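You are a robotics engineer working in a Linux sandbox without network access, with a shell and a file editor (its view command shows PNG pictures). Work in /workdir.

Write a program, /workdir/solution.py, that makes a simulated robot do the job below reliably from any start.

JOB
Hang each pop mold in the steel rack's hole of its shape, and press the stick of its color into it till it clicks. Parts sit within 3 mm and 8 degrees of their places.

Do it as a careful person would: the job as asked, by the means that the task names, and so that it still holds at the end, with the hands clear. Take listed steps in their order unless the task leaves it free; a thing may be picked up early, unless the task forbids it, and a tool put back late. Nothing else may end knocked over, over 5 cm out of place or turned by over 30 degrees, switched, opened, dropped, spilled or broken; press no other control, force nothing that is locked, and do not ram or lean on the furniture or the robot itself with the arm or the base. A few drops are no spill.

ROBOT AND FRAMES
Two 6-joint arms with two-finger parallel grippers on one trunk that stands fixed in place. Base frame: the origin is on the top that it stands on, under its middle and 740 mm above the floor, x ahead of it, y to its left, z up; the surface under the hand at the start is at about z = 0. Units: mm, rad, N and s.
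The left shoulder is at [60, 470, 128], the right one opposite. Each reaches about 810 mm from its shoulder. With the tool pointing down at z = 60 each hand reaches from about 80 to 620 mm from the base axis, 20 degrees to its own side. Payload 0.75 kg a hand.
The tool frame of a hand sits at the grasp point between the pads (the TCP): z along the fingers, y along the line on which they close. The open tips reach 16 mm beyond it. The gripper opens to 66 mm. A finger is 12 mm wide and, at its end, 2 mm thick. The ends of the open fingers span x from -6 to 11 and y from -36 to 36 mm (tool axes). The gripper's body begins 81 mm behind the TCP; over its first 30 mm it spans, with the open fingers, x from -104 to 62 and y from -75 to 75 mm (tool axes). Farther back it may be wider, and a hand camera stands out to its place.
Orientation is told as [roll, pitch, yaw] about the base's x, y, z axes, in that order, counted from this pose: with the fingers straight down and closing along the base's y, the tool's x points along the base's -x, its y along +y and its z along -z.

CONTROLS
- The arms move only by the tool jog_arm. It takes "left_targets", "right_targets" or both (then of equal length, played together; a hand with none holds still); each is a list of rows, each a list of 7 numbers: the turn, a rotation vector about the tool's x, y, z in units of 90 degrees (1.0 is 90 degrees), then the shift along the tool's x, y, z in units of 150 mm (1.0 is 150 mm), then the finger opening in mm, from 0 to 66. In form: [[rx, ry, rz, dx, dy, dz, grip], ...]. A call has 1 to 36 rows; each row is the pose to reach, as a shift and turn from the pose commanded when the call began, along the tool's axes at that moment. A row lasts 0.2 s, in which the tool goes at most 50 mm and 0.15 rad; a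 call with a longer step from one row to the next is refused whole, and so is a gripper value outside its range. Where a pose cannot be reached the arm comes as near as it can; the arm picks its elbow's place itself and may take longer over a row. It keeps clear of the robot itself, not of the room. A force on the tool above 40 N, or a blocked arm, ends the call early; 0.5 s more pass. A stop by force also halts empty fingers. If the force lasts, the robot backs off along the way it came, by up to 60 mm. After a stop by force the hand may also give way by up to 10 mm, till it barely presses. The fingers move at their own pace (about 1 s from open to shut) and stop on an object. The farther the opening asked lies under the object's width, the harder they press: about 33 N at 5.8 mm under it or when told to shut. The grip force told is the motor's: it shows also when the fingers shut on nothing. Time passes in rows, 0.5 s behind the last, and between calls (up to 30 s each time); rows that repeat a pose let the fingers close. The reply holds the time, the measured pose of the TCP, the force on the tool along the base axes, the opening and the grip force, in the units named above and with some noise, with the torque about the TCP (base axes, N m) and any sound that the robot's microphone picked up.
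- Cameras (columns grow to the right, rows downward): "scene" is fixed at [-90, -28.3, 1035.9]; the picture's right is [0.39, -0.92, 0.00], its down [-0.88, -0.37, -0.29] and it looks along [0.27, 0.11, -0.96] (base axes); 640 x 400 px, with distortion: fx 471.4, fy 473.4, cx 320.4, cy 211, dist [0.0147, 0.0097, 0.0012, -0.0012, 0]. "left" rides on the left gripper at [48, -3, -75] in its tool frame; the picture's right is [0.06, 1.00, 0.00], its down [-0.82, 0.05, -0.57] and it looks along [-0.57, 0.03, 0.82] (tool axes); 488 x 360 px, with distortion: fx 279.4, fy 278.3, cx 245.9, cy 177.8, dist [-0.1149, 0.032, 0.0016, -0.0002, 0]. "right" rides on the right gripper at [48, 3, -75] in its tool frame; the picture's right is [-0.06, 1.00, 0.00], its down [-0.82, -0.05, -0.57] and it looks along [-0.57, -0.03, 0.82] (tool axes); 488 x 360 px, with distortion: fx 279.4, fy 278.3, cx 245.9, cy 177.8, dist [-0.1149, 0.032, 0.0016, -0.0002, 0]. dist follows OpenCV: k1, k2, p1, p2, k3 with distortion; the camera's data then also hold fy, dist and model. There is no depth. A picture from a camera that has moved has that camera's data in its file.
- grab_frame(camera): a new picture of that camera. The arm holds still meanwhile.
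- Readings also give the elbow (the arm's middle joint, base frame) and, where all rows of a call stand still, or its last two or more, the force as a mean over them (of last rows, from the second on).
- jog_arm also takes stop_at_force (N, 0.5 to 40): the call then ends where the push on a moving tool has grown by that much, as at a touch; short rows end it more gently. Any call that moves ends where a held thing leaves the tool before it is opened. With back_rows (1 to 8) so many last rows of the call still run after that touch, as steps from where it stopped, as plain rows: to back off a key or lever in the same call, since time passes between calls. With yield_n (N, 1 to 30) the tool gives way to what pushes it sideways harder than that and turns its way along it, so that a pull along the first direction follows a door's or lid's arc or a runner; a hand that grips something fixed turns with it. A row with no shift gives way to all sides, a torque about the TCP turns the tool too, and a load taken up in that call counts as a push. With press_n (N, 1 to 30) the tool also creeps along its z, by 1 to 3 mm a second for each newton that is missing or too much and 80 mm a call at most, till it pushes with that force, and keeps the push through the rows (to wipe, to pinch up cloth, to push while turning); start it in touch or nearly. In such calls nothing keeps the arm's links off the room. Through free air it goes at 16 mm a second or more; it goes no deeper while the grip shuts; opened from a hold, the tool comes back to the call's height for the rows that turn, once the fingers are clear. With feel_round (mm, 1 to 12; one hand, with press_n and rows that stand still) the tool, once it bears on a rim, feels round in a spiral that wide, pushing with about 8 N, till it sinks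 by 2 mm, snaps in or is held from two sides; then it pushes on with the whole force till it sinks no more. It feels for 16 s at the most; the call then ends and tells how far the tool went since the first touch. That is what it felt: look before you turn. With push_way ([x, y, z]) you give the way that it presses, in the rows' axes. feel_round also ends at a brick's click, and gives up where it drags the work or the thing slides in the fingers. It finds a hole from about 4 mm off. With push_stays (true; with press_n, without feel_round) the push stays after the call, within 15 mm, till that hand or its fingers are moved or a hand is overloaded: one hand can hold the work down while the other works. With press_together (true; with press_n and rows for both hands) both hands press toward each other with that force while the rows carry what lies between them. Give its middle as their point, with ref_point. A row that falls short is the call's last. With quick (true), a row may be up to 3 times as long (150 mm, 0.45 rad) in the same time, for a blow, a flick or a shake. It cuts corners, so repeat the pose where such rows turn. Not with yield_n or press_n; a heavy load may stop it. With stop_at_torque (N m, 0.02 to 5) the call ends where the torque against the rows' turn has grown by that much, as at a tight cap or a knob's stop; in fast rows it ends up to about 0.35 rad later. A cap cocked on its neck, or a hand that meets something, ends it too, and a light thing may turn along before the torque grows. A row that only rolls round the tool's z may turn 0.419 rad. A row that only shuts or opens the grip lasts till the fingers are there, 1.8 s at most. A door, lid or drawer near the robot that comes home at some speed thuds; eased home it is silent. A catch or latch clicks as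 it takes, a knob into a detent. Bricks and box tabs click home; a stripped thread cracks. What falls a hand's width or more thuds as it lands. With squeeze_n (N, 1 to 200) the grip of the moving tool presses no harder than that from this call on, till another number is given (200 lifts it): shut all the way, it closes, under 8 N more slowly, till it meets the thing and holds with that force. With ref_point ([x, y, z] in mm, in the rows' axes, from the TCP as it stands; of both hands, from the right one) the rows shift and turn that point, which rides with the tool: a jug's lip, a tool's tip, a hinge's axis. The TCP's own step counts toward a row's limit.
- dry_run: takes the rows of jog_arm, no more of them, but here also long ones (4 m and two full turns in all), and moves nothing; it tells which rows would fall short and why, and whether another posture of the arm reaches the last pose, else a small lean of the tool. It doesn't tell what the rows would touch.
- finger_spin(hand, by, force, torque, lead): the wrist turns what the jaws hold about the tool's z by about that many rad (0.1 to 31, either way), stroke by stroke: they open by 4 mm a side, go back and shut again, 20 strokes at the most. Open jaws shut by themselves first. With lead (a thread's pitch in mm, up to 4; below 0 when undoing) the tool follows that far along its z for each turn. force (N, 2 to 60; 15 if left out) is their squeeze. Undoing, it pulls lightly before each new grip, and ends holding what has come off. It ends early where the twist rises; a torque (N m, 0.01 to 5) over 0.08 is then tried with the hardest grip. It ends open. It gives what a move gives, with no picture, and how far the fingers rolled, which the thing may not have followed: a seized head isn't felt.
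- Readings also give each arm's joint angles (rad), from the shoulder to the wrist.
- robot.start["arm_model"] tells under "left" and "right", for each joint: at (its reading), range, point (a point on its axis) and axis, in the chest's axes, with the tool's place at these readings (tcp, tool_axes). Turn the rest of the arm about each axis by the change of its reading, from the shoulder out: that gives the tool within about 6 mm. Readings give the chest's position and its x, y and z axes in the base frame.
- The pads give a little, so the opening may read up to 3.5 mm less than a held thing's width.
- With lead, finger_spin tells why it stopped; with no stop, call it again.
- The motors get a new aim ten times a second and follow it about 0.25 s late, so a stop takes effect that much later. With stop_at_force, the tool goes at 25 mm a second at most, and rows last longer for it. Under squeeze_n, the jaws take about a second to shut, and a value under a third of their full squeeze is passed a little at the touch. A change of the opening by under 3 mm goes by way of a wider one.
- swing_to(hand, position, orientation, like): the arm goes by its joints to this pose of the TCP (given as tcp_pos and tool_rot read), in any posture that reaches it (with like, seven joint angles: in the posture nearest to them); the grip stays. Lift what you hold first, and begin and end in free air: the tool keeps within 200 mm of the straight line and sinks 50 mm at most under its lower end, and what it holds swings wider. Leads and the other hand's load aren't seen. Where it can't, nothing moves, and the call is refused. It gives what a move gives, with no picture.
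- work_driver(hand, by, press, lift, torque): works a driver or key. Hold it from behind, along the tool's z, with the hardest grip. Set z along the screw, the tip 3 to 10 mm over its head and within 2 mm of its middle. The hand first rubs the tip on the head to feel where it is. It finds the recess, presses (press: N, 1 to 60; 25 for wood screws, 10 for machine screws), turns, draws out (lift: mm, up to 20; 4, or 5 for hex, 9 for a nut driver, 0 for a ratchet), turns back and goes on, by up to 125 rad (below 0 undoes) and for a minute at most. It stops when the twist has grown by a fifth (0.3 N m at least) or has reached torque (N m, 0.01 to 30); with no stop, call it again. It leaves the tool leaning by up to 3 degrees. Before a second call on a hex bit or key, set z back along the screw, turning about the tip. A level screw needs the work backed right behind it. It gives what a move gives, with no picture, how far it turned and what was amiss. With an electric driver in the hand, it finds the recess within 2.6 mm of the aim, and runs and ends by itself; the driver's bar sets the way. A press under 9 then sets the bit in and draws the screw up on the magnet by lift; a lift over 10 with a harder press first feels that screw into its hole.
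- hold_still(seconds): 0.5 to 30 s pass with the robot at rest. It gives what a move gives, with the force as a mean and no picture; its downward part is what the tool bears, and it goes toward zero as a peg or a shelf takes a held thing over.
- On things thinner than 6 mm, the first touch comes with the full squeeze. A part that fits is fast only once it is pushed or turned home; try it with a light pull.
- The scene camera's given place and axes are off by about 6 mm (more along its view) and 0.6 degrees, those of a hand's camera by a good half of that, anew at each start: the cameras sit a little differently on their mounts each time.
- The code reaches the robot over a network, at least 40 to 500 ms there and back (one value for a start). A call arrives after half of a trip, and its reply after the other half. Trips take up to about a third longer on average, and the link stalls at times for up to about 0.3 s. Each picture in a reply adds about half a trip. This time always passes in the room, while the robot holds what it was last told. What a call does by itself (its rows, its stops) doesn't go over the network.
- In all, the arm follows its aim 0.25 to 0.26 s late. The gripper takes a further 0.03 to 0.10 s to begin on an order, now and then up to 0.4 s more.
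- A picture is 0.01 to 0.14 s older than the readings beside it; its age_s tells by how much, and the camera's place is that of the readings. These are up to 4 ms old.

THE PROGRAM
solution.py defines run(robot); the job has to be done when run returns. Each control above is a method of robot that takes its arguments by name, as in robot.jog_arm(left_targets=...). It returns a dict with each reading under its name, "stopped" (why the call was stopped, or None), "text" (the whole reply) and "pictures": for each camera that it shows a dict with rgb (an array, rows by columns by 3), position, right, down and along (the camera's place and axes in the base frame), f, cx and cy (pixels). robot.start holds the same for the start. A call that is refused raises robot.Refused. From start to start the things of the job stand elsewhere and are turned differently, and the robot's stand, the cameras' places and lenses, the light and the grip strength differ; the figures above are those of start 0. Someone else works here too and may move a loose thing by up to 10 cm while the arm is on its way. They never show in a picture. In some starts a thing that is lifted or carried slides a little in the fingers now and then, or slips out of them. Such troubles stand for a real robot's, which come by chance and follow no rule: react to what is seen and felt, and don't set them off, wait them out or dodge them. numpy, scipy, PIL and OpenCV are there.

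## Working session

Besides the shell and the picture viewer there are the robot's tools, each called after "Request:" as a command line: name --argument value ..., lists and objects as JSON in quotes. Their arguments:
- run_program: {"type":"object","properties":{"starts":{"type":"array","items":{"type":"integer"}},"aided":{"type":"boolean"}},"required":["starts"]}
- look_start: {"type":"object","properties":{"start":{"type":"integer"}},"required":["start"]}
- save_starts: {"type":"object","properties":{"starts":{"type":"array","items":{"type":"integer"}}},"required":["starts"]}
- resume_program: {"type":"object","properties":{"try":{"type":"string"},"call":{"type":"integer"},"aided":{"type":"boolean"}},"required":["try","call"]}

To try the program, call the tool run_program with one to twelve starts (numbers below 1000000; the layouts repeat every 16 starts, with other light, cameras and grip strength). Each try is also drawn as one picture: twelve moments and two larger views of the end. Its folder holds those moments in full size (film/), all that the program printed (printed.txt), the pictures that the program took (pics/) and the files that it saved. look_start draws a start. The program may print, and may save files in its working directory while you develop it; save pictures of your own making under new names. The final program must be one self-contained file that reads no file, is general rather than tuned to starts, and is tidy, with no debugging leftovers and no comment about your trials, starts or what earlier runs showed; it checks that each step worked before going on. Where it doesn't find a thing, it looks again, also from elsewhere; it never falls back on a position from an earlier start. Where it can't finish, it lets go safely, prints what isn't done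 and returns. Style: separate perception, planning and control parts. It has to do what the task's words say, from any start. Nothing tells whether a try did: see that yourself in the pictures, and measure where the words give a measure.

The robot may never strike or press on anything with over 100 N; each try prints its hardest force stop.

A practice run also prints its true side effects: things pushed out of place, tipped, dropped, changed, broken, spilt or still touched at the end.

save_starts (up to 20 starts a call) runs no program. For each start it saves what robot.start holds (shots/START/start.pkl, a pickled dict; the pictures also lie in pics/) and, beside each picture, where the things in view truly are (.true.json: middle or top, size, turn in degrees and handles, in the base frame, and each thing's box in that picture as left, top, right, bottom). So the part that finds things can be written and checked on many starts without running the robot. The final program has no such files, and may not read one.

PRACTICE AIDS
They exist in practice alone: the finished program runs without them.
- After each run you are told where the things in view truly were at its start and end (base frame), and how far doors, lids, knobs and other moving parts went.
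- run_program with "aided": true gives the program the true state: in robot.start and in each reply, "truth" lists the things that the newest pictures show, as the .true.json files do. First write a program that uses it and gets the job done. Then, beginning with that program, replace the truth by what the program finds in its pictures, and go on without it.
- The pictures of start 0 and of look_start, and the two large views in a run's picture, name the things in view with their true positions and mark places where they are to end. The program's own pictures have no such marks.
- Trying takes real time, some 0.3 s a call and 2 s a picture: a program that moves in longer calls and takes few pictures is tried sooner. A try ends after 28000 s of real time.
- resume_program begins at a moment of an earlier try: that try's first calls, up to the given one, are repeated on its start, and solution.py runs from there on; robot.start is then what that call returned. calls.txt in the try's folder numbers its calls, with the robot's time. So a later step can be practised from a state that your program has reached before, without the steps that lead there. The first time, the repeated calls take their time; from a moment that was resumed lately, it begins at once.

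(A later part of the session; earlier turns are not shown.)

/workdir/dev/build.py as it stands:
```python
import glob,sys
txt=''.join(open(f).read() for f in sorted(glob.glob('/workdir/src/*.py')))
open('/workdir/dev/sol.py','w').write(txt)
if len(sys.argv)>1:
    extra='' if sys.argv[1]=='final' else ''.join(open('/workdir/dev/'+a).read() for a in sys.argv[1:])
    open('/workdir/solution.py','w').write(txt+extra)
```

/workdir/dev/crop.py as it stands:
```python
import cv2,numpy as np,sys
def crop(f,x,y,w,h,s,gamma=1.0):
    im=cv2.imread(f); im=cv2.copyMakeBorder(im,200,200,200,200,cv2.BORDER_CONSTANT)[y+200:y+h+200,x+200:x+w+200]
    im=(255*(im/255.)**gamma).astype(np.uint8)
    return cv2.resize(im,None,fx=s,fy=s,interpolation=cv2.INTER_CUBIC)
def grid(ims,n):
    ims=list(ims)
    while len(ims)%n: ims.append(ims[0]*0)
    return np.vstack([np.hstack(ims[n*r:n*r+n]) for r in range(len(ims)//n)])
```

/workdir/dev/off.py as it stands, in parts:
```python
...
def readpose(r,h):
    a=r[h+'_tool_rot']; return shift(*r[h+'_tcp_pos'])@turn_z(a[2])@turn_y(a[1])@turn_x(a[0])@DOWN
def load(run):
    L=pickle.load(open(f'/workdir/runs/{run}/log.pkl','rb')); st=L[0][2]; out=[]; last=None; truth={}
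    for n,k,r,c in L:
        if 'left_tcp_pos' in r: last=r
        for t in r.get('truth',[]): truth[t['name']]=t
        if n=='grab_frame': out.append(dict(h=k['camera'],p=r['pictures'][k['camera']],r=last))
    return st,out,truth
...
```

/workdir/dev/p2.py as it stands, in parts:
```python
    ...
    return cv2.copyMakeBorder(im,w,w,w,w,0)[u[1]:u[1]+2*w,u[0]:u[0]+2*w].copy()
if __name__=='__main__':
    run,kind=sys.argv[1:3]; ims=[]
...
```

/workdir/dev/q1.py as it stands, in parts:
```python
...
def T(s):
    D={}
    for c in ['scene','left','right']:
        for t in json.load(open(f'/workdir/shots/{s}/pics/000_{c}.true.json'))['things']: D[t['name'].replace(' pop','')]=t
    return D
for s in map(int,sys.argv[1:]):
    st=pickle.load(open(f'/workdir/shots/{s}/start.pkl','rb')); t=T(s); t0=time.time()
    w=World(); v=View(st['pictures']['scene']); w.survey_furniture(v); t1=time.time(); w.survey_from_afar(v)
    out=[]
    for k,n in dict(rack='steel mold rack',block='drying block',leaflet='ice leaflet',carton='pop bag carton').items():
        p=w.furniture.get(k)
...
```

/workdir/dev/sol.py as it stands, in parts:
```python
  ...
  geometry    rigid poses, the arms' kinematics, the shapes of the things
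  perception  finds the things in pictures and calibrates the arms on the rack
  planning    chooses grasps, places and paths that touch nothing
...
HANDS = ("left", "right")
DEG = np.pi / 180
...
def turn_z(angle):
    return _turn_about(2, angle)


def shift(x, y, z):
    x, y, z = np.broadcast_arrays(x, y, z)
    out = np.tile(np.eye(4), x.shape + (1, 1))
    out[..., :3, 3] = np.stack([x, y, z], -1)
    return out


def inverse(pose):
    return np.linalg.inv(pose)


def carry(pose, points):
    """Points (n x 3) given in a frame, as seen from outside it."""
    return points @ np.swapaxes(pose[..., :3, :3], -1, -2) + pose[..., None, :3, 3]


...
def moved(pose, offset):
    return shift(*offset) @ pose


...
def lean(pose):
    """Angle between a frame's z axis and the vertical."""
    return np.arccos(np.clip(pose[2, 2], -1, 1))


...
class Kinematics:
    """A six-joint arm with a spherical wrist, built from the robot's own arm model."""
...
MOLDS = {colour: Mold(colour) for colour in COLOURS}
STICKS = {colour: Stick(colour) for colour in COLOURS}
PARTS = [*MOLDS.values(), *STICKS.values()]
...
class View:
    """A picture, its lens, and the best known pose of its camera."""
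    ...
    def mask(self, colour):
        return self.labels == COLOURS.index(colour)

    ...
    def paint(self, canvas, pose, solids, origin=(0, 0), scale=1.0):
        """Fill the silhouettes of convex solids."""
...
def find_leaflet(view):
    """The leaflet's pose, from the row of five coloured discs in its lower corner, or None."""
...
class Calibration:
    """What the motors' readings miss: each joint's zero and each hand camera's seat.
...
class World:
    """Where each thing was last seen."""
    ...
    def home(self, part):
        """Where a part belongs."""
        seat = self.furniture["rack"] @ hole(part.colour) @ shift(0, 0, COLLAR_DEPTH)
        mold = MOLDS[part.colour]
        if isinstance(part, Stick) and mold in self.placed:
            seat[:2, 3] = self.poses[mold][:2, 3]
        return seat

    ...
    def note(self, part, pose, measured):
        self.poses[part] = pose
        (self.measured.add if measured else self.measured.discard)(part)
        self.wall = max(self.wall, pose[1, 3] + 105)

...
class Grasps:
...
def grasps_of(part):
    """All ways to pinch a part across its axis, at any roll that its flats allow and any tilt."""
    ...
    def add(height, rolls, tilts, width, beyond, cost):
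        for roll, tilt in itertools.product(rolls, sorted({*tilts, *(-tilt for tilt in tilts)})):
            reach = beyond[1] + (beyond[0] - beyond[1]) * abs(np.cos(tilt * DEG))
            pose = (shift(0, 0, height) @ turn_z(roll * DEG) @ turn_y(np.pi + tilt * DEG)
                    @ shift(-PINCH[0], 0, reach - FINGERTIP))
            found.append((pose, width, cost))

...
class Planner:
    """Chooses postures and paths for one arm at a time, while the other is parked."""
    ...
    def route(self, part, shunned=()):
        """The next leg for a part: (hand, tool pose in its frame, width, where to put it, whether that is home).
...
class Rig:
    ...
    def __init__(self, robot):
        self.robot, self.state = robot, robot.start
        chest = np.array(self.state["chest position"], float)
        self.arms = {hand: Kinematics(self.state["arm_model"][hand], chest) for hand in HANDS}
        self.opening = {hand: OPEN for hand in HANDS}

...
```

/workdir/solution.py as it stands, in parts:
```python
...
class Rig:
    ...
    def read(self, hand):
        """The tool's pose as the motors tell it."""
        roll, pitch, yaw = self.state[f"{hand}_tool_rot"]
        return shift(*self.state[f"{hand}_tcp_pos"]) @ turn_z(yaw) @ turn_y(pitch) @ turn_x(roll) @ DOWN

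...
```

```bash
cd /workdir/dev && cat > q2.py <<'E'
# offline: planner feasibility with true poses (stick heading from the scene survey)
from off import *
import json
def T(s):
    D={}
    for c in ['scene','left','right']:
        for t in json.load(open(f'/workdir/shots/{s}/pics/000_{c}.true.json'))['things']: D[t['name'].replace(' pop','')]=t
    return D
def world(s):
    st=pickle.load(open(f'/workdir/shots/{s}/start.pkl','rb')); t=T(s); w=World(); v=View(st['pictures']['scene'])
    P=lambda n,z: shift(*t[n]['centre'][:2],z)@turn_z(t[n]['yaw']*DEG)
    w.furniture['rack']=P('steel mold rack',72)
    if 'drying block' in t: w.furniture['block']=P('drying block',52)
    w.furniture['leaflet']=P('ice leaflet',0)@shift(0,-96.5,0) if 'ice leaflet' in t else find_leaflet(v)
    for p in PARTS:
        if p.name not in t: continue
        x=t[p.name]; c=np.array(x['centre'])
        if x['tilt']<10: pose=P(p.name,82 if isinstance(p,Mold) else 58)
        else:
            base=p.lying if isinstance(p,Mold) else p.on_blade[0] if x['tilt']<90 else p.on_handle[x['tilt']<111]
            cands=[turn_z((x['yaw']+a)*DEG)@base for a in ((0,180) if x['tilt']>113 or x['tilt']<90 else range(0,360,20))]
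            cands=[moved(q,np.r_[c[:2]-carry(q,np.array([[0,0,-41. if isinstance(p,Mold) else -2]]))[0,:2],0]) for q in cands]
            own=v.mask(p.colour).astype(np.float32)*2-1
            pose=max(cands,key=lambda q:cv2.matchTemplate(np.pad(own,8),v.paint(np.zeros(own.shape,np.uint8),q,p.solids).astype(np.float32),cv2.TM_CCORR).max())
        w.note(p,pose,True)
    arms={h:Kinematics(st['arm_model'][h],np.array(st['chest position'])) for h in HANDS}
    cal=Calibration(arms,{h:inverse(readpose(st,h))@View(st['pictures'][h]).told for h in HANDS})
    return w,Planner(cal,w)
if __name__=='__main__':
  for s in map(int,sys.argv[1:]):
    w,pl=world(s); out=[]; t0=time.time()
    for p in PARTS:
        if p in w.poses:
            txt=p.name[0]+p.name.split()[1][0]+':'
            for _ in range(4):
                r=pl._route; costs=[]
                def spy(*a):
                    x=r(*a); costs.append(x[0] if x else np.inf); return x
                pl._route=spy; leg=pl.route(p); pl._route=r
                if leg is None: txt+='NONE'; break
                txt+=f"{leg.hand[0].upper()}{180-lean(leg.start@leg.grasp)/DEG:.0f}>{180-lean(leg.place@leg.grasp)/DEG:.0f}({min(costs):.0f})"
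                w.note(p,leg.place,True)
                if leg.home: break
            out.append(txt)
        w.note(p,w.home(p),True); w.placed.add(p)
    print(s,round(time.time()-t0),*out,flush=True)
E
python3 -c "
from sol import *
print([len(grasps_of(p).poses) for p in PARTS]); g=grasps_of(STICKS['red']); print(sorted({(round(w),round(t/DEG)) for w,t in zip(g.widths,g.tilts)}))
g=grasps_of(MOLDS['red']); print(sorted({(round(w),round(t/DEG)) for w,t in zip(g.widths,g.tilts)}))"; (timeout 500 python3 q2.py 0 1 2 3 4 5 6 7 > /tmp/a.txt 2>&1 &  timeout 500 python3 q2.py 8 9 10 11 12 13 14 15 > /tmp/b.txt 2>&1; wait); cat /tmp/a.txt /tmp/b.txt
```

```text
[360, 360, 360, 360, 360, 112, 112, 112, 112, 112]
[(3, 84), (3, 100), (3, 116), (3, 132), (12, 84), (12, 100), (12, 116), (12, 132), (13, 0), (13, 12), (13, 20), (13, 28), (13, 36), (13, 45), (13, 60), (13, 72), (13, 84), (13, 96), (13, 108), (22, 0), (22, 12), (22, 20), (22, 28), (22, 36), (22, 45), (22, 60), (22, 72), (22, 84), (22, 96), (22, 108)]
[(34, 82), (34, 105), (34, 125), (34, 145), (50, 0), (50, 14), (50, 28), (50, 42), (50, 60), (50, 82)]
0 50 pm:L0>0(2) rm:L28>28(4) om:L0>0(2) gm:L0>0(2) ym:L0>0(2) ps:R0>0(16)R20>33(8)R43>20(2) rs:L0>0(16)L20>33(8)L43>20(2) os:R20>33(8)L43>20(2) gs:R0>0(16)R32>21(8)L43>20(2) ys:R20>33(8)L43>20(2)
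1 22 pm:L28>28(4) rm:L14>14(2) om:L0>0(2) gm:L0>0(2) ym:L0>0(2) ps:R20>33(8)R43>20(2) rs:R0>0(16)R20>33(8)R43>20(2) os:R0>0(0) gs:R20>33(8)L43>20(2) ys:L20>33(8)L43>20(2)
2 21 pm:L0>0(2) rm:L0>0(2) om:L0>0(2) gm:L0>0(2) ym:L14>14(3) ps:R0>0(16)R20>33(8)L43>20(2) rs:R8>45(8)L43>20(2) os:L20>33(8)L43>20(2) gs:R20>33(8)L43>20(2) ys:R13>28(9)L48>20(2)
3 11 pm:L0>0(2) rm:L0>0(2) om:L0>0(2) gm:L0>0(2) ym:L0>0(2) ps:L44>9(10)L43>20(2) rs:R20>33(8)L43>20(2) os:R10>32(16)L48>20(2) gs:R20>33(8)L43>20(2) ys:R20>33(8)R43>20(2)
4 12 pm:L0>0(2) rm:L0>0(2) om:L0>0(2) gm:L0>0(2) ym:L0>0(2) ps:R20>33(8)L43>20(2) rs:R20>33(8)L43>20(2) os:R20>20(1) gs:R20>33(8)L43>20(2) ys:R20>33(8)R43>20(2)
5 11 pm:L0>0(2) rm:L0>0(2) om:L0>0(2) gm:L0>0(2) ym:L14>14(3) ps:R36>36(3) rs:R20>33(8)L43>20(2) os:R32>21(8)R43>20(2) gs:L32>21(8)R43>20(2) ys:R20>33(8)R43>20(2)
6 16 pm:R14>14(2) rm:L14>14(2) om:L28>28(4) gm:L0>0(6)R0>0(2) ym:L0>0(6)R0>0(2) ps:R20>33(8)L43>20(2) rs:R20>33(8)R43>20(2) os:R0>0(0) gs:R20>33(8)R43>20(2) ys:R20>33(8)R43>20(2)
7 9 pm:L0>0(2) rm:L0>0(2) om:L0>0(2) gm:L0>0(2) ym:L0>0(2) ps:R20>33(8)L43>20(2) rs:R36>27(7)L43>20(2) os:R20>33(8)L43>20(2) gs:L35>28(2) ys:L20>33(8)L43>20(2)
8 43 pm:L0>0(2) rm:L0>0(2) om:L0>0(2) gm:L0>0(2) ym:L0>0(2) ps:R9>9(6)L43>20(2) rs:L51>12(3) gs:L0>0(16)L20>33(8)L43>20(2) ys:R0>0(16)R20>33(8)L43>20(2)
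9 26 pm:L0>0(2) rm:L14>14(2) om:L14>14(2) gm:L14>14(2) ym:L14>14(2) ps:R0>0(16)L20>33(8)R43>20(2) rs:R0>0(0) os:R0>0(16)R20>33(8)L43>20(2) gs:R9>9(6)R43>20(2) ys:R20>33(8)L43>20(2)
10 12 pm:L0>0(2) rm:L14>14(2) om:L14>14(2) gm:R14>14(2) ym:L0>0(6)R0>0(2) ps:R20>33(8)L43>20(2) rs:R20>33(8)L43>20(2) os:R20>33(8)R43>20(2) gs:R0>0(0) ys:R9>9(6)R43>20(2)
11 23 pm:L0>0(2) rm:L0>0(2) om:L14>14(3) gm:L28>28(5) ym:R0>0(2) ps:L10>32(16)R48>20(2) rs:R20>33(8)L43>20(2) os:R20>33(8)R43>20(2) gs:R16>16(17)R20>33(8)R43>20(2) ys:R13>28(9)R48>20(2)
12 20 pm:L14>14(2) rm:L14>14(2) om:L55>28(7) gm:L0>0(2) ym:L0>0(2) ps:R2>40(9)L40>28(2) rs:R28>28(2) os:R0>0(16)R20>33(8)R43>20(2) gs:R20>33(8)R43>20(2) ys:R20>33(8)R43>20(2)
13 41 pm:L0>0(2) rm:L0>0(2) om:L14>14(2) gm:L0>0(2) ym:L14>14(2) ps:R0>0(16)R20>33(8)L43>20(2) rs:R0>0(16)R20>33(8)L43>20(2) os:L0>0(16)L20>33(8)L43>20(2) gs:R0>0(16)R20>33(8)R43>20(2) ys:R8>45(9)L43>20(2)
14 18 pm:L42>42(6) rm:L28>28(4) om:L14>14(2) gm:L0>0(2) ym:R14>14(2) ps:R0>0(16)R20>33(8)R43>20(2) rs:R16>16(16)L20>33(8)R43>20(2) os:R0>0(16)R20>33(8)R43>20(2) gs:R8>45(9)L43>20(2) ys:R20>33(8)L43>20(2)
15 11 pm:L0>0(2) rm:L0>0(2) om:L0>0(2) gm:L14>14(2) ym:L28>28(4) ps:R10>32(16)L48>20(2) rs:R8>45(9)L43>20(2) os:R0>0(16)R20>33(8)R43>20(2) gs:R0>0(16)R20>33(8)R43>20(2) ys:R20>33(8)R43>20(2)
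```

```bash
cd /workdir
python3 dev/build.py dbg.py && wc -l solution.py && python3 -c "import ast;ast.parse(open('solution.py').read())"
```

```text
1939 solution.py
```

Request:
run_program --starts '[7]' --aided true

```text
start 7: the program ran to its end; ended at 1140 s after 535 calls; force stops 2, the hardest at 52 N; side effects: pop stick orange is still touched; picture: runs/008_start7/film.png
truly, at the start (base frame, mm): steel mold rack middle [196.0, 172.0, 36.0], turned -88.0 degrees; red pop mold middle [348.0, 154.0, 41.0], turned -117.0 degrees; yellow pop mold middle [42.0, 204.0, 41.0], turned 104.0 degrees; green pop mold middle [197.0, 461.0, 41.0], turned -169.0 degrees; purple pop mold middle [362.0, 257.0, 41.0], turned -34.0 degrees; orange pop mold middle [341.0, 393.0, 41.0], turned 164.0 degrees; red pop stick middle [151.0, -307.0, 56.0], turned 35.0 degrees; yellow pop stick middle [382.0, 52.0, 27.0], turned 22.0 degrees; green pop stick middle [407.0, 120.0, 23.0], turned -39.0 degrees; purple pop stick middle [24.0, -274.0, 27.0], turned 136.0 degrees; orange pop stick middle [332.0, -349.0, 27.0], turned 1.0 degrees; ice pop leaflet middle [590.0, 44.0, 133.0], turned -92.0 degrees; drying block middle [195.0, -205.0, 26.0], turned -90.0 degrees
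truly, at the end (base frame, mm): steel mold rack middle [186.0, 168.0, 36.0], turned -88.0 degrees; red pop mold middle [376.0, 368.0, 21.0], turned 58.0 degrees; yellow pop mold middle [189.0, 41.0, 49.0], turned 92.0 degrees; green pop mold middle [187.0, 105.0, 49.0], turned 92.0 degrees; purple pop mold middle [182.0, 298.0, 49.0], turned -88.0 degrees; orange pop mold middle [186.0, 168.0, 49.0], turned 92.0 degrees; red pop stick middle [401.0, 339.0, 27.0], turned -156.0 degrees; yellow pop stick middle [382.0, 52.0, 27.0], turned 22.0 degrees; green pop stick middle [407.0, 120.0, 23.0], turned -39.0 degrees; purple pop stick middle [24.0, -274.0, 27.0], turned 136.0 degrees; orange pop stick middle [243.0, 44.0, 171.0], turned -13.0 degrees; drying block middle [195.0, -205.0, 26.0], turned -90.0 degrees; ice pop leaflet middle [590.0, 44.0, 133.0], turned -92.0 degrees
```

```bash
cd /workdir && ls && ls runs && cat runs/008_start7/say.txt | head -200
```

```text
dev
lsttruth.py
pics
runs
shots
solution.py
src
start0
view
002_start12
003_start0
004_start1
004_start11
004_start2
005_start1
006_start3
007_start12
007_start7
007_start9
008_start7
3 room {'rack': array([194.5, 177.6]), 'block': array([ 198. , -198.7]), 'leaflet': array([496.1,  43.6]), 'carton': array([603. , 543.1])} 1 {'purple mold': (array([357. , 261.3,  82. ]), 0), 'purple stick': (array([  25.1, -271.1,   26.6]), 110), 'red mold': (array([346., 160.,  82.]), 0), 'red stick': (array([ 153.2, -299.4,   58. ]), 0), 'orange mold': (array([337. , 398.3,  82. ]), 0), 'orange stick': (array([ 333.9, -343.6,   25.8]), 116), 'green mold': (array([191.8, 461.9,  82. ]), 0), 'green stick': (array([406.7, 126.7,  23.9]), 63), 'yellow mold': (array([ 40.9, 208.1,  82. ]), 0), 'yellow stick': (array([379.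 ,  60.7,  25.8]), 116)}
5 cal left 244 0.92 [ 1.  -4.7 -4.3 22.7 -1.6  3.4]
7 cal left 205 0.83 [-0.9  1.7  0.4 -1.8  2.5  2.1]
9 cal left 155 0.9 [ 1.  -0.2  0.2 -0.   0.7 -1.2]
11 cal left 154 0.9 [ 0.1  0.1  0.  -0.2 -0.1 -0.2]
14 cal left 126 0.94 [ 0.5 -0.2 -0.2 -1.7 -0.7  0.6]
16 cal left 149 0.9 [-0.1  0.   0.  -0.8 -0.4  0.9]
18 cal left 134 0.89 [ 0.   0.4  0.3  0.1 -0.1  0.6]
21 cal right 199 0.93 [  3.4  -3.6   1.5  13.9  18.4 -13.9]
24 cal right 253 0.83 [-0.5 -0.4  0.3  0.7 -1.   0.3]
26 cal right 150 0.84 [ 1.2 -0.3 -0.1  0.2  1.2  0.6]
28 cal right 167 0.93 [ 1.2  0.1  0.2 -0.4  0.1  1.2]
31 cal right 127 0.93 [ 0.1 -0.4 -0.3  0.1 -0.5 -0.2]
33 cal right 193 0.79 [-0.1  0.2 -0.2 -0.7  0.1  0.3]
36 cal right 126 0.91 [ 0.3 -0.3 -0.1 -0.3  0.8  0.3]
36 calibrated [array([192.4, 176.3,  -1.5])] [array([-0.5,  0.2, -0. , -1.1,  2.6,  5.1,  0.4,  0.2, -0. , -2.7, -0.8,  2. ,  0. ,  1. , -0.2]), array([-0.2, -0.5, -0.3,  3.6, -1.8,  1.4, -0. ,  0.1,  0.1,  0.7,  0.6, -1.7, -0. , -1. , -0.3])]
39 found purple mold left [356.8 262.8  82.3] 0
39 home? purple mold [ 50.3 168.7  -7.7] 0.1 53.7
39 pick purple mold left slant 14 tilt 14 50.0 to [185.7 304.1  90. ] 0 True
50   gripped [0.2 0.2 0.3] [np.float64(0.5581572296434782), np.float64(0.8162885378979693)] 48.7 32.5
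52   hold 48.7 [ 0.4 -0.4  0.4 -1.2  0.2  0.6]
52 put purple mold [185.7 304.1  90. ] True
54   rack [-0.   0.1  0.   0.5 -0.8  0.3]
57   hold 48.2 [ 0.4  4.6 -3.6 -1.7 -0.1  4.8]
73   down [1.2 1.2 0.5 0.6] [-0.3 -0.3  0.7] [-0.1, 0.1, 3.4]
76 not found purple mold [184.8 303.6  90.3]
80 found purple mold left [184.8 303.2  91.1] 0
80 home? purple mold [0.4 0.  0.9] 0.0 1.2
82 found red mold left [344.5 160.5  82.4] 0
82 home? red mold [ 87.5 151.9  -7.9] 0.1 1.8
82 pick red mold left slant 0 tilt 0 50.0 to [188.2 239.7  90.3] 0 True
93   gripped [ 0.1 -0.3  0.2] [np.float64(1.0826948571143016), np.float64(0.7248769125364535)] 49.0 33.1
95   hold 49.0 [ 0.3 -0.7  0.5 -0.6  0.1 -0.1]
95 put red mold [188.2 239.7  90.3] True
97   rack [ 0.  -0.  -0.  -0.   0.4 -0.2]
100   hold 49.0 [-0.1  0.  -1.8  0.   0.  -0.1]
112   down [1.8 0.7 0.5 0.6] [-0.  -0.5  0.5] [0.6, -1.1, 0.4]
117 found red mold left [188.3 238.9  90.9] 0
117 home? red mold [ 0.8 -0.4  0.9] 0.0 1.1
119 found orange mold left [333.1 398.5  81.9] 0
119 home? orange mold [-214.8  152.7   -8.2] 0.0 11.3
119 pick orange mold left slant 0 tilt 0 50.0 to [192.  175.8  90. ] 0 True
128   gripped [-0.1  0.   0. ] [np.float64(0.8279977121879765), np.float64(0.5858524897374208)] 48.7 33.2
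130   hold 48.7 [ 0.3 -0.1 -0.1  0.3  0.2  1. ]
130 put orange mold [192.  175.8  90. ] True
132   rack [ 0.   0.  -0.1  0.   0.4  0.5]
134   hold 48.7 [ 0.1 -0.  -0.   0.  -0.1 -0.5]
146   down [0.7 1.6 0.5 0.2] [-0.   0.1  0.4] [-0.7, 0.7, -0.7]
151 found orange mold left [192.2 176.3  91. ] 0
151 home? orange mold [-0.5 -0.1  0.5] 0.0 2.5
153 found green mold left [188.3 463.7  82.6] 0
153 home? green mold [-351.7   10.6   -7.9] 0.0 81.6
153 pick green mold left slant 0 tilt 0 50.0 to [195.7 111.9  90.5] 0 True
161 SETBACK green mold the fingers did not get round the green mold
163 found green mold left [187.8 463.9  82.3] 0
163 home? green mold [-351.9   10.1   -8.2] 0.0 82.2
163 pick green mold left slant 14 tilt 14 50.0 to [195.7 111.9  90.5] 0 True
175   gripped [0.2 0.2 0.5] [np.float64(1.685777122175204), np.float64(0.874931031407852)] 49.1 33.1
177   hold 49.1 [ 0.3  0.1 -0.9 -1.   0.2  1.1]
177 put green mold [195.7 111.9  90.5] True
180   rack [ 0.   0.   0.1 -0.6  0.   0.2]
182   hold 49.1 [ 0.1  0.2 -0.5 -0.2  0.  -0.1]
198   down [0.6 1.5 1.2 0.5] [-0.2 -0.2  0.5] [-0.4, 3.4, -1.3]
203 found green mold left [196.4 112.6  90.8] 2
203 home? green mold [-0.   0.6  0.1] 2.4 10.0
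205 found yellow mold left [ 38.4 204.4  83.9] 0
205 home? yellow mold [-164.2 -152.3   -6.9] 0.1 11.1
205 pick yellow mold left slant 0 tilt 0 50.0 to [199.2  48.6  90.7] 0 True
217   gripped [ 0.3  0.5 -0.6] [np.float64(0.9319991390069019), np.float64(0.31155892196832874)] 48.6 32.9
219   hold 48.6 [ 0.2 -0.6 -0.6 -0.8  0.1 -0.2]
219 put yellow mold [199.2  48.6  90.7] True
221   rack [ 0.  -0.1 -0.   0.1  0.4  0.3]
225   hold 48.6 [ 0.   0.  -0.3  0.  -0.  -0.1]
241   down [1.4 1.4 0.5 0.4] [-0.2 -0.2  0.5] [-1.5, 2.5, -0.1]
246 found yellow mold left [200.3  48.7  92.2] 0
246 home? yellow mold [-0.1  0.8  1.1] 0.1 1.1
249 found purple stick right [  27.3 -274.2   25.4] 117
249 home? purple stick [ 568.7 -189.1  -65.6] 117.0 43.0
249 pick purple stick right slant 21 tilt 96 21.6 to [ 355.  -165.    23.9] 63 False
255 SETBACK purple stick the right arm fell short
257 found purple stick right [  26.9 -274.2   25.3] 117
257 home? purple stick [ 568.8 -189.5  -65.7] 117.2 44.7
257 pick purple stick right slant 21 tilt 96 21.6 to [ 355.  -165.    23.9] 63 False
260 SETBACK purple stick the purple stick is not where it was
262 found purple stick right [  26.8 -274.4   25.4] 117
262 home? purple stick [ 568.9 -189.6  -65.6] 117.2 44.7
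262 pick purple stick right slant 21 tilt 96 21.6 to [ 355.  -165.    23.9] 63 False
264 SETBACK purple stick the purple stick is not where it was
266 found purple stick right [  26.6 -274.1   25.4] 117
266 home? purple stick [ 568.6 -189.8  -65.7] 117.3 44.5
266 pick purple stick right slant 21 tilt 96 21.6 to [ 355.  -165.    23.9] 63 False
268 SETBACK purple stick the purple stick is not where it was
270 found purple stick right [  26.8 -274.3   25.4] 117
270 home? purple stick [ 568.9 -189.5  -65.7] 117.1 44.8
270 pick purple stick right slant 21 tilt 96 21.6 to [ 355.  -165.    23.9] 63 False
273 SETBACK purple stick the purple stick is not where it was
275 found purple stick right [  26.7 -274.2   25.4] 117
275 home? purple stick [ 568.8 -189.7  -65.6] 117.2 44.5
275 pick purple stick right slant 21 tilt 96 21.6 to [ 355.  -165.    23.9] 63 False
277 SETBACK purple stick the purple stick is not where it was
279 found purple stick right [  26.8 -274.3   25.4] 117
279 home? purple stick [ 568.8 -189.5  -65.6] 117.1 44.8
279 pick purple stick right slant 21 tilt 96 21.6 to [ 355.  -165.    23.9] 63 False
282 SETBACK purple stick the purple stick is not where it was
284 found purple stick right [  26.6 -274.1   25.4] 117
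284 home? purple stick [ 568.6 -189.7  -65.7] 117.2 44.5
284 pick purple stick right slant 21 tilt 96 21.6 to [ 355.  -165.    23.9] 63 False
287 SETBACK purple stick the purple stick is not where it was
289 found red stick right [ 155.  -303.3   59.3] 3
289 home? red stick [540.1 -62.7 -31.7] 3.2 57.3
289 pick red stick right slant 34 tilt 36 21.6 to [ 385.  -120.    23.9] 63 False
299   gripped [ 0.8 -0.7 -0.9] [np.float64(1.0975730251578646), np.float64(0.7592189189179137)] 20.9 33.5
301   hold 20.9 [-0.5  1.   1.4 -1.7 -0.1  2. ]
301 put red stick [ 385.  -120.    23.9] False
305   hold 20.9 [ 0.6  2.7 -1.4 -1.7  0.2  1.2]
313   down [0.8 2.1] [1.1 0.7 2. ] [1.1, 0.7, 3.1]
319 found red stick right [ 386.1 -119.1   23.9] 63
319 home? red stick [368.3 177.8 -67.2] 62.9 32.8
319 pick red stick left slant 43 tilt 20 21.6 to [189.1 239.4  91. ] 0 True
335   gripped [-2.9 -0.7 -0.3] [np.float64(2.5205823355183226), np.float64(0.9341443201096107)] 21.0 33.1
338   hold 21.0 [-0.6 -0.4  2.5 -0.7 -0.1  0.5]
338 put red stick [189.1 239.4  91. ] True
340   mold 0.92 0.81 [-0.8 -0.1 -0.9]
343   hold 21.0 [-0.2  0.1  0.2  0.1 -0.  -0.2]
356   press 10 [ 0.9 -0.4 -1.5] [-0.4, 3.6, 12.0] None ['heard: snap']
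357   press 20 [ 0.9 -0.5 -1.6] [-1.3, 7.2, 20.9] None []
358   press 30 [ 0.9 -0.4 -4.1] [-2.4, 10.7, 30.8] None []
358   down [0.3 0.7 1.3] [ 0.9 -0.4 -4.1] [-2.4, 10.7, 30.8]
369 found red stick right [189.9 241.8  88.8] 0
369 home? red stick [-2.5  1.7 -2.2] 0.0 1.0
369 pick red stick left slant 0 tilt 0 12.6 to [188.3 239.3  91. ] 0 True
380   gripped [-0.5 -2.5 -0.6] [np.float64(0.8544400936160088), np.float64(0.44712415415783524)] 10.6 32.9
382   hold 10.6 [-0.6  0.8  2.9  0.1 -0.2 -1.4]
382 put red stick [188.3 239.3  91. ] True
384 SETBACK red stick the red mold is not where it was
384 put red stick [188.3 239.3  91. ] True
386 SETBACK red stick the red mold is not where it was
386 put red stick [188.3 239.3  91. ] True
388 SETBACK red stick the red mold is not where it was
388 put red stick [188.3 239.3  91. ] True
390 SETBACK red stick the red mold is not where it was
390 put red stick [188.3 239.3  91. ] True
392 SETBACK red stick the red mold is not where it was
392 put red stick [188.3 239.3  91. ] True
394 SETBACK red stick the red mold is not where it was
394 put orange stick [192.7 176.7  91. ] True
396   mold 0.83 0.63 [-1.4  0.4 -0.7]
398   hold 10.6 [ 0.4  0.2 -0.2  0.1  0.1 -0.3]
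401 SETBACK orange stick the left arm was stopped: stopped in row 5 (left hand): the force on the tool passed its limit at 52 N (the readings are from after the stop); the commanded pose is now the measured one
401 put orange stick [191.3 177.1  91. ] True
403   mold 0.85 0.66 [ 0.6 -1.4 -0. ]
405   hold 11.0 [ 0.1  3.4 -5.1  0.1  0.3 -6.3]
408 SETBACK orange stick the left arm was stopped: stopped in row 4 (left hand): the force on the tool passed its limit at 44 N (the readings are from after the stop); the commanded pose is now the measured one
408 put orange stick [191.9 175.8  91. ] True
410   mold 0.89 0.81 [0.2 1.5 0.3]
416   hold 10.7 [ -0.6 -25.    1.6   1.5   0.3   9.6]
425   press 10 [-3.5 -1.5 11.1] [-3.7, -11.1, 12.3] None ['stops so far: 2, the hardest at 52 N']
426   press 20 [-1.3  0.3 10.1] [-4.3, -8.2, 22.0] None ['stops so far: 2, the hardest at 52 N']
427   press 30 [-1.8 -6.7  2. ] [-4.4, -12.1, 26.6] None ['stops so far: 2, the hardest at 52 N']
427   down [0.1 3.2 6.7] [-1.8 -6.7  2. ] [-4.4, -12.1, 26.6]
440 not found orange stick [192.2 177.2  91. ]
444 found orange stick right [ 338.4 -345.2   25.8] 117
444 home? orange stick [529.4 118.5 -65.3] 117.0 90.0
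444 pick orange stick right slant 21 tilt 96 21.6 to [ 385.  -150.    23.9] 63 False
459   gripped [0.4 0.1 2.2] [np.float64(0.6998725259303796), np.float64(1.6712875482572245)] 20.6 32.7
461   hold 20.6 [ 0.3  0.1 -0.3  0.9  0.1 -1.1]
461 put orange stick [ 40.  150.   23.9] False
466   hold 20.6 [ 0.4 -2.   0.2  0.5  0.  -0.2]
471   down [1.7 0.7] [ 0.2 -0.2  0.3] [-1.3, -3.0, -1.5]
478 found orange stick left [ 40.  148.6  23.7] 63
478 home? orange stick [  20.6 -153.5  -67.3] 62.8 61.8
478 pick orange stick left slant 43 tilt 20 21.6 to [192.2 177.2  91. ] 0 True
493   gripped [ 1.  -0.1  0. ] [np.float64(3.521974354957596), np.float64(0.4648122581646165)] 20.8 32.9
495   hold 20.8 [-0.5 -1.  -0.3  0.5  0.1 -0.9]
495 put orange stick [192.2 177.2  91. ] True
497 SETBACK orange stick the orange mold is not where it was
497 put orange stick [192.2 177.2  91. ] True
499 SETBACK orange stick the orange mold is not where it was
499 put orange stick [192.2 177.2  91. ] True
501 SETBACK orange stick the orange mold is not where it was
501 put orange stick [192.2 177.2  91. ] True
503 SETBACK orange stick the orange mold is not where it was
503 put green stick [196.8 112.4  91. ] True
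505 SETBACK green stick the green mold is not where it was
505 put green stick [196.8 112.4  91. ] True
507 SETBACK green stick the green mold is not where it was
507 put green stick [196.8 112.4  91. ] True
509 SETBACK green stick the green mold is not where it was
509 put green stick [196.8 112.4  91. ] True
511 SETBACK green stick the green mold is not where it was
511 put green stick [196.8 112.4  91. ] True
513 SETBACK green stick the green mold is not where it was
513 put green stick [196.8 112.4  91. ] True
515 SETBACK green stick the green mold is not where it was
515 put green stick [196.8 112.4  91. ] True
517 SETBACK green stick the green mold is not where it was
517 put green stick [196.8 112.4  91. ] True
519 SETBACK green stick the green mold is not where it was
519 put yellow stick [200.3  48.7  91. ] True
521 SETBACK yellow stick the yellow mold is not where it was
```

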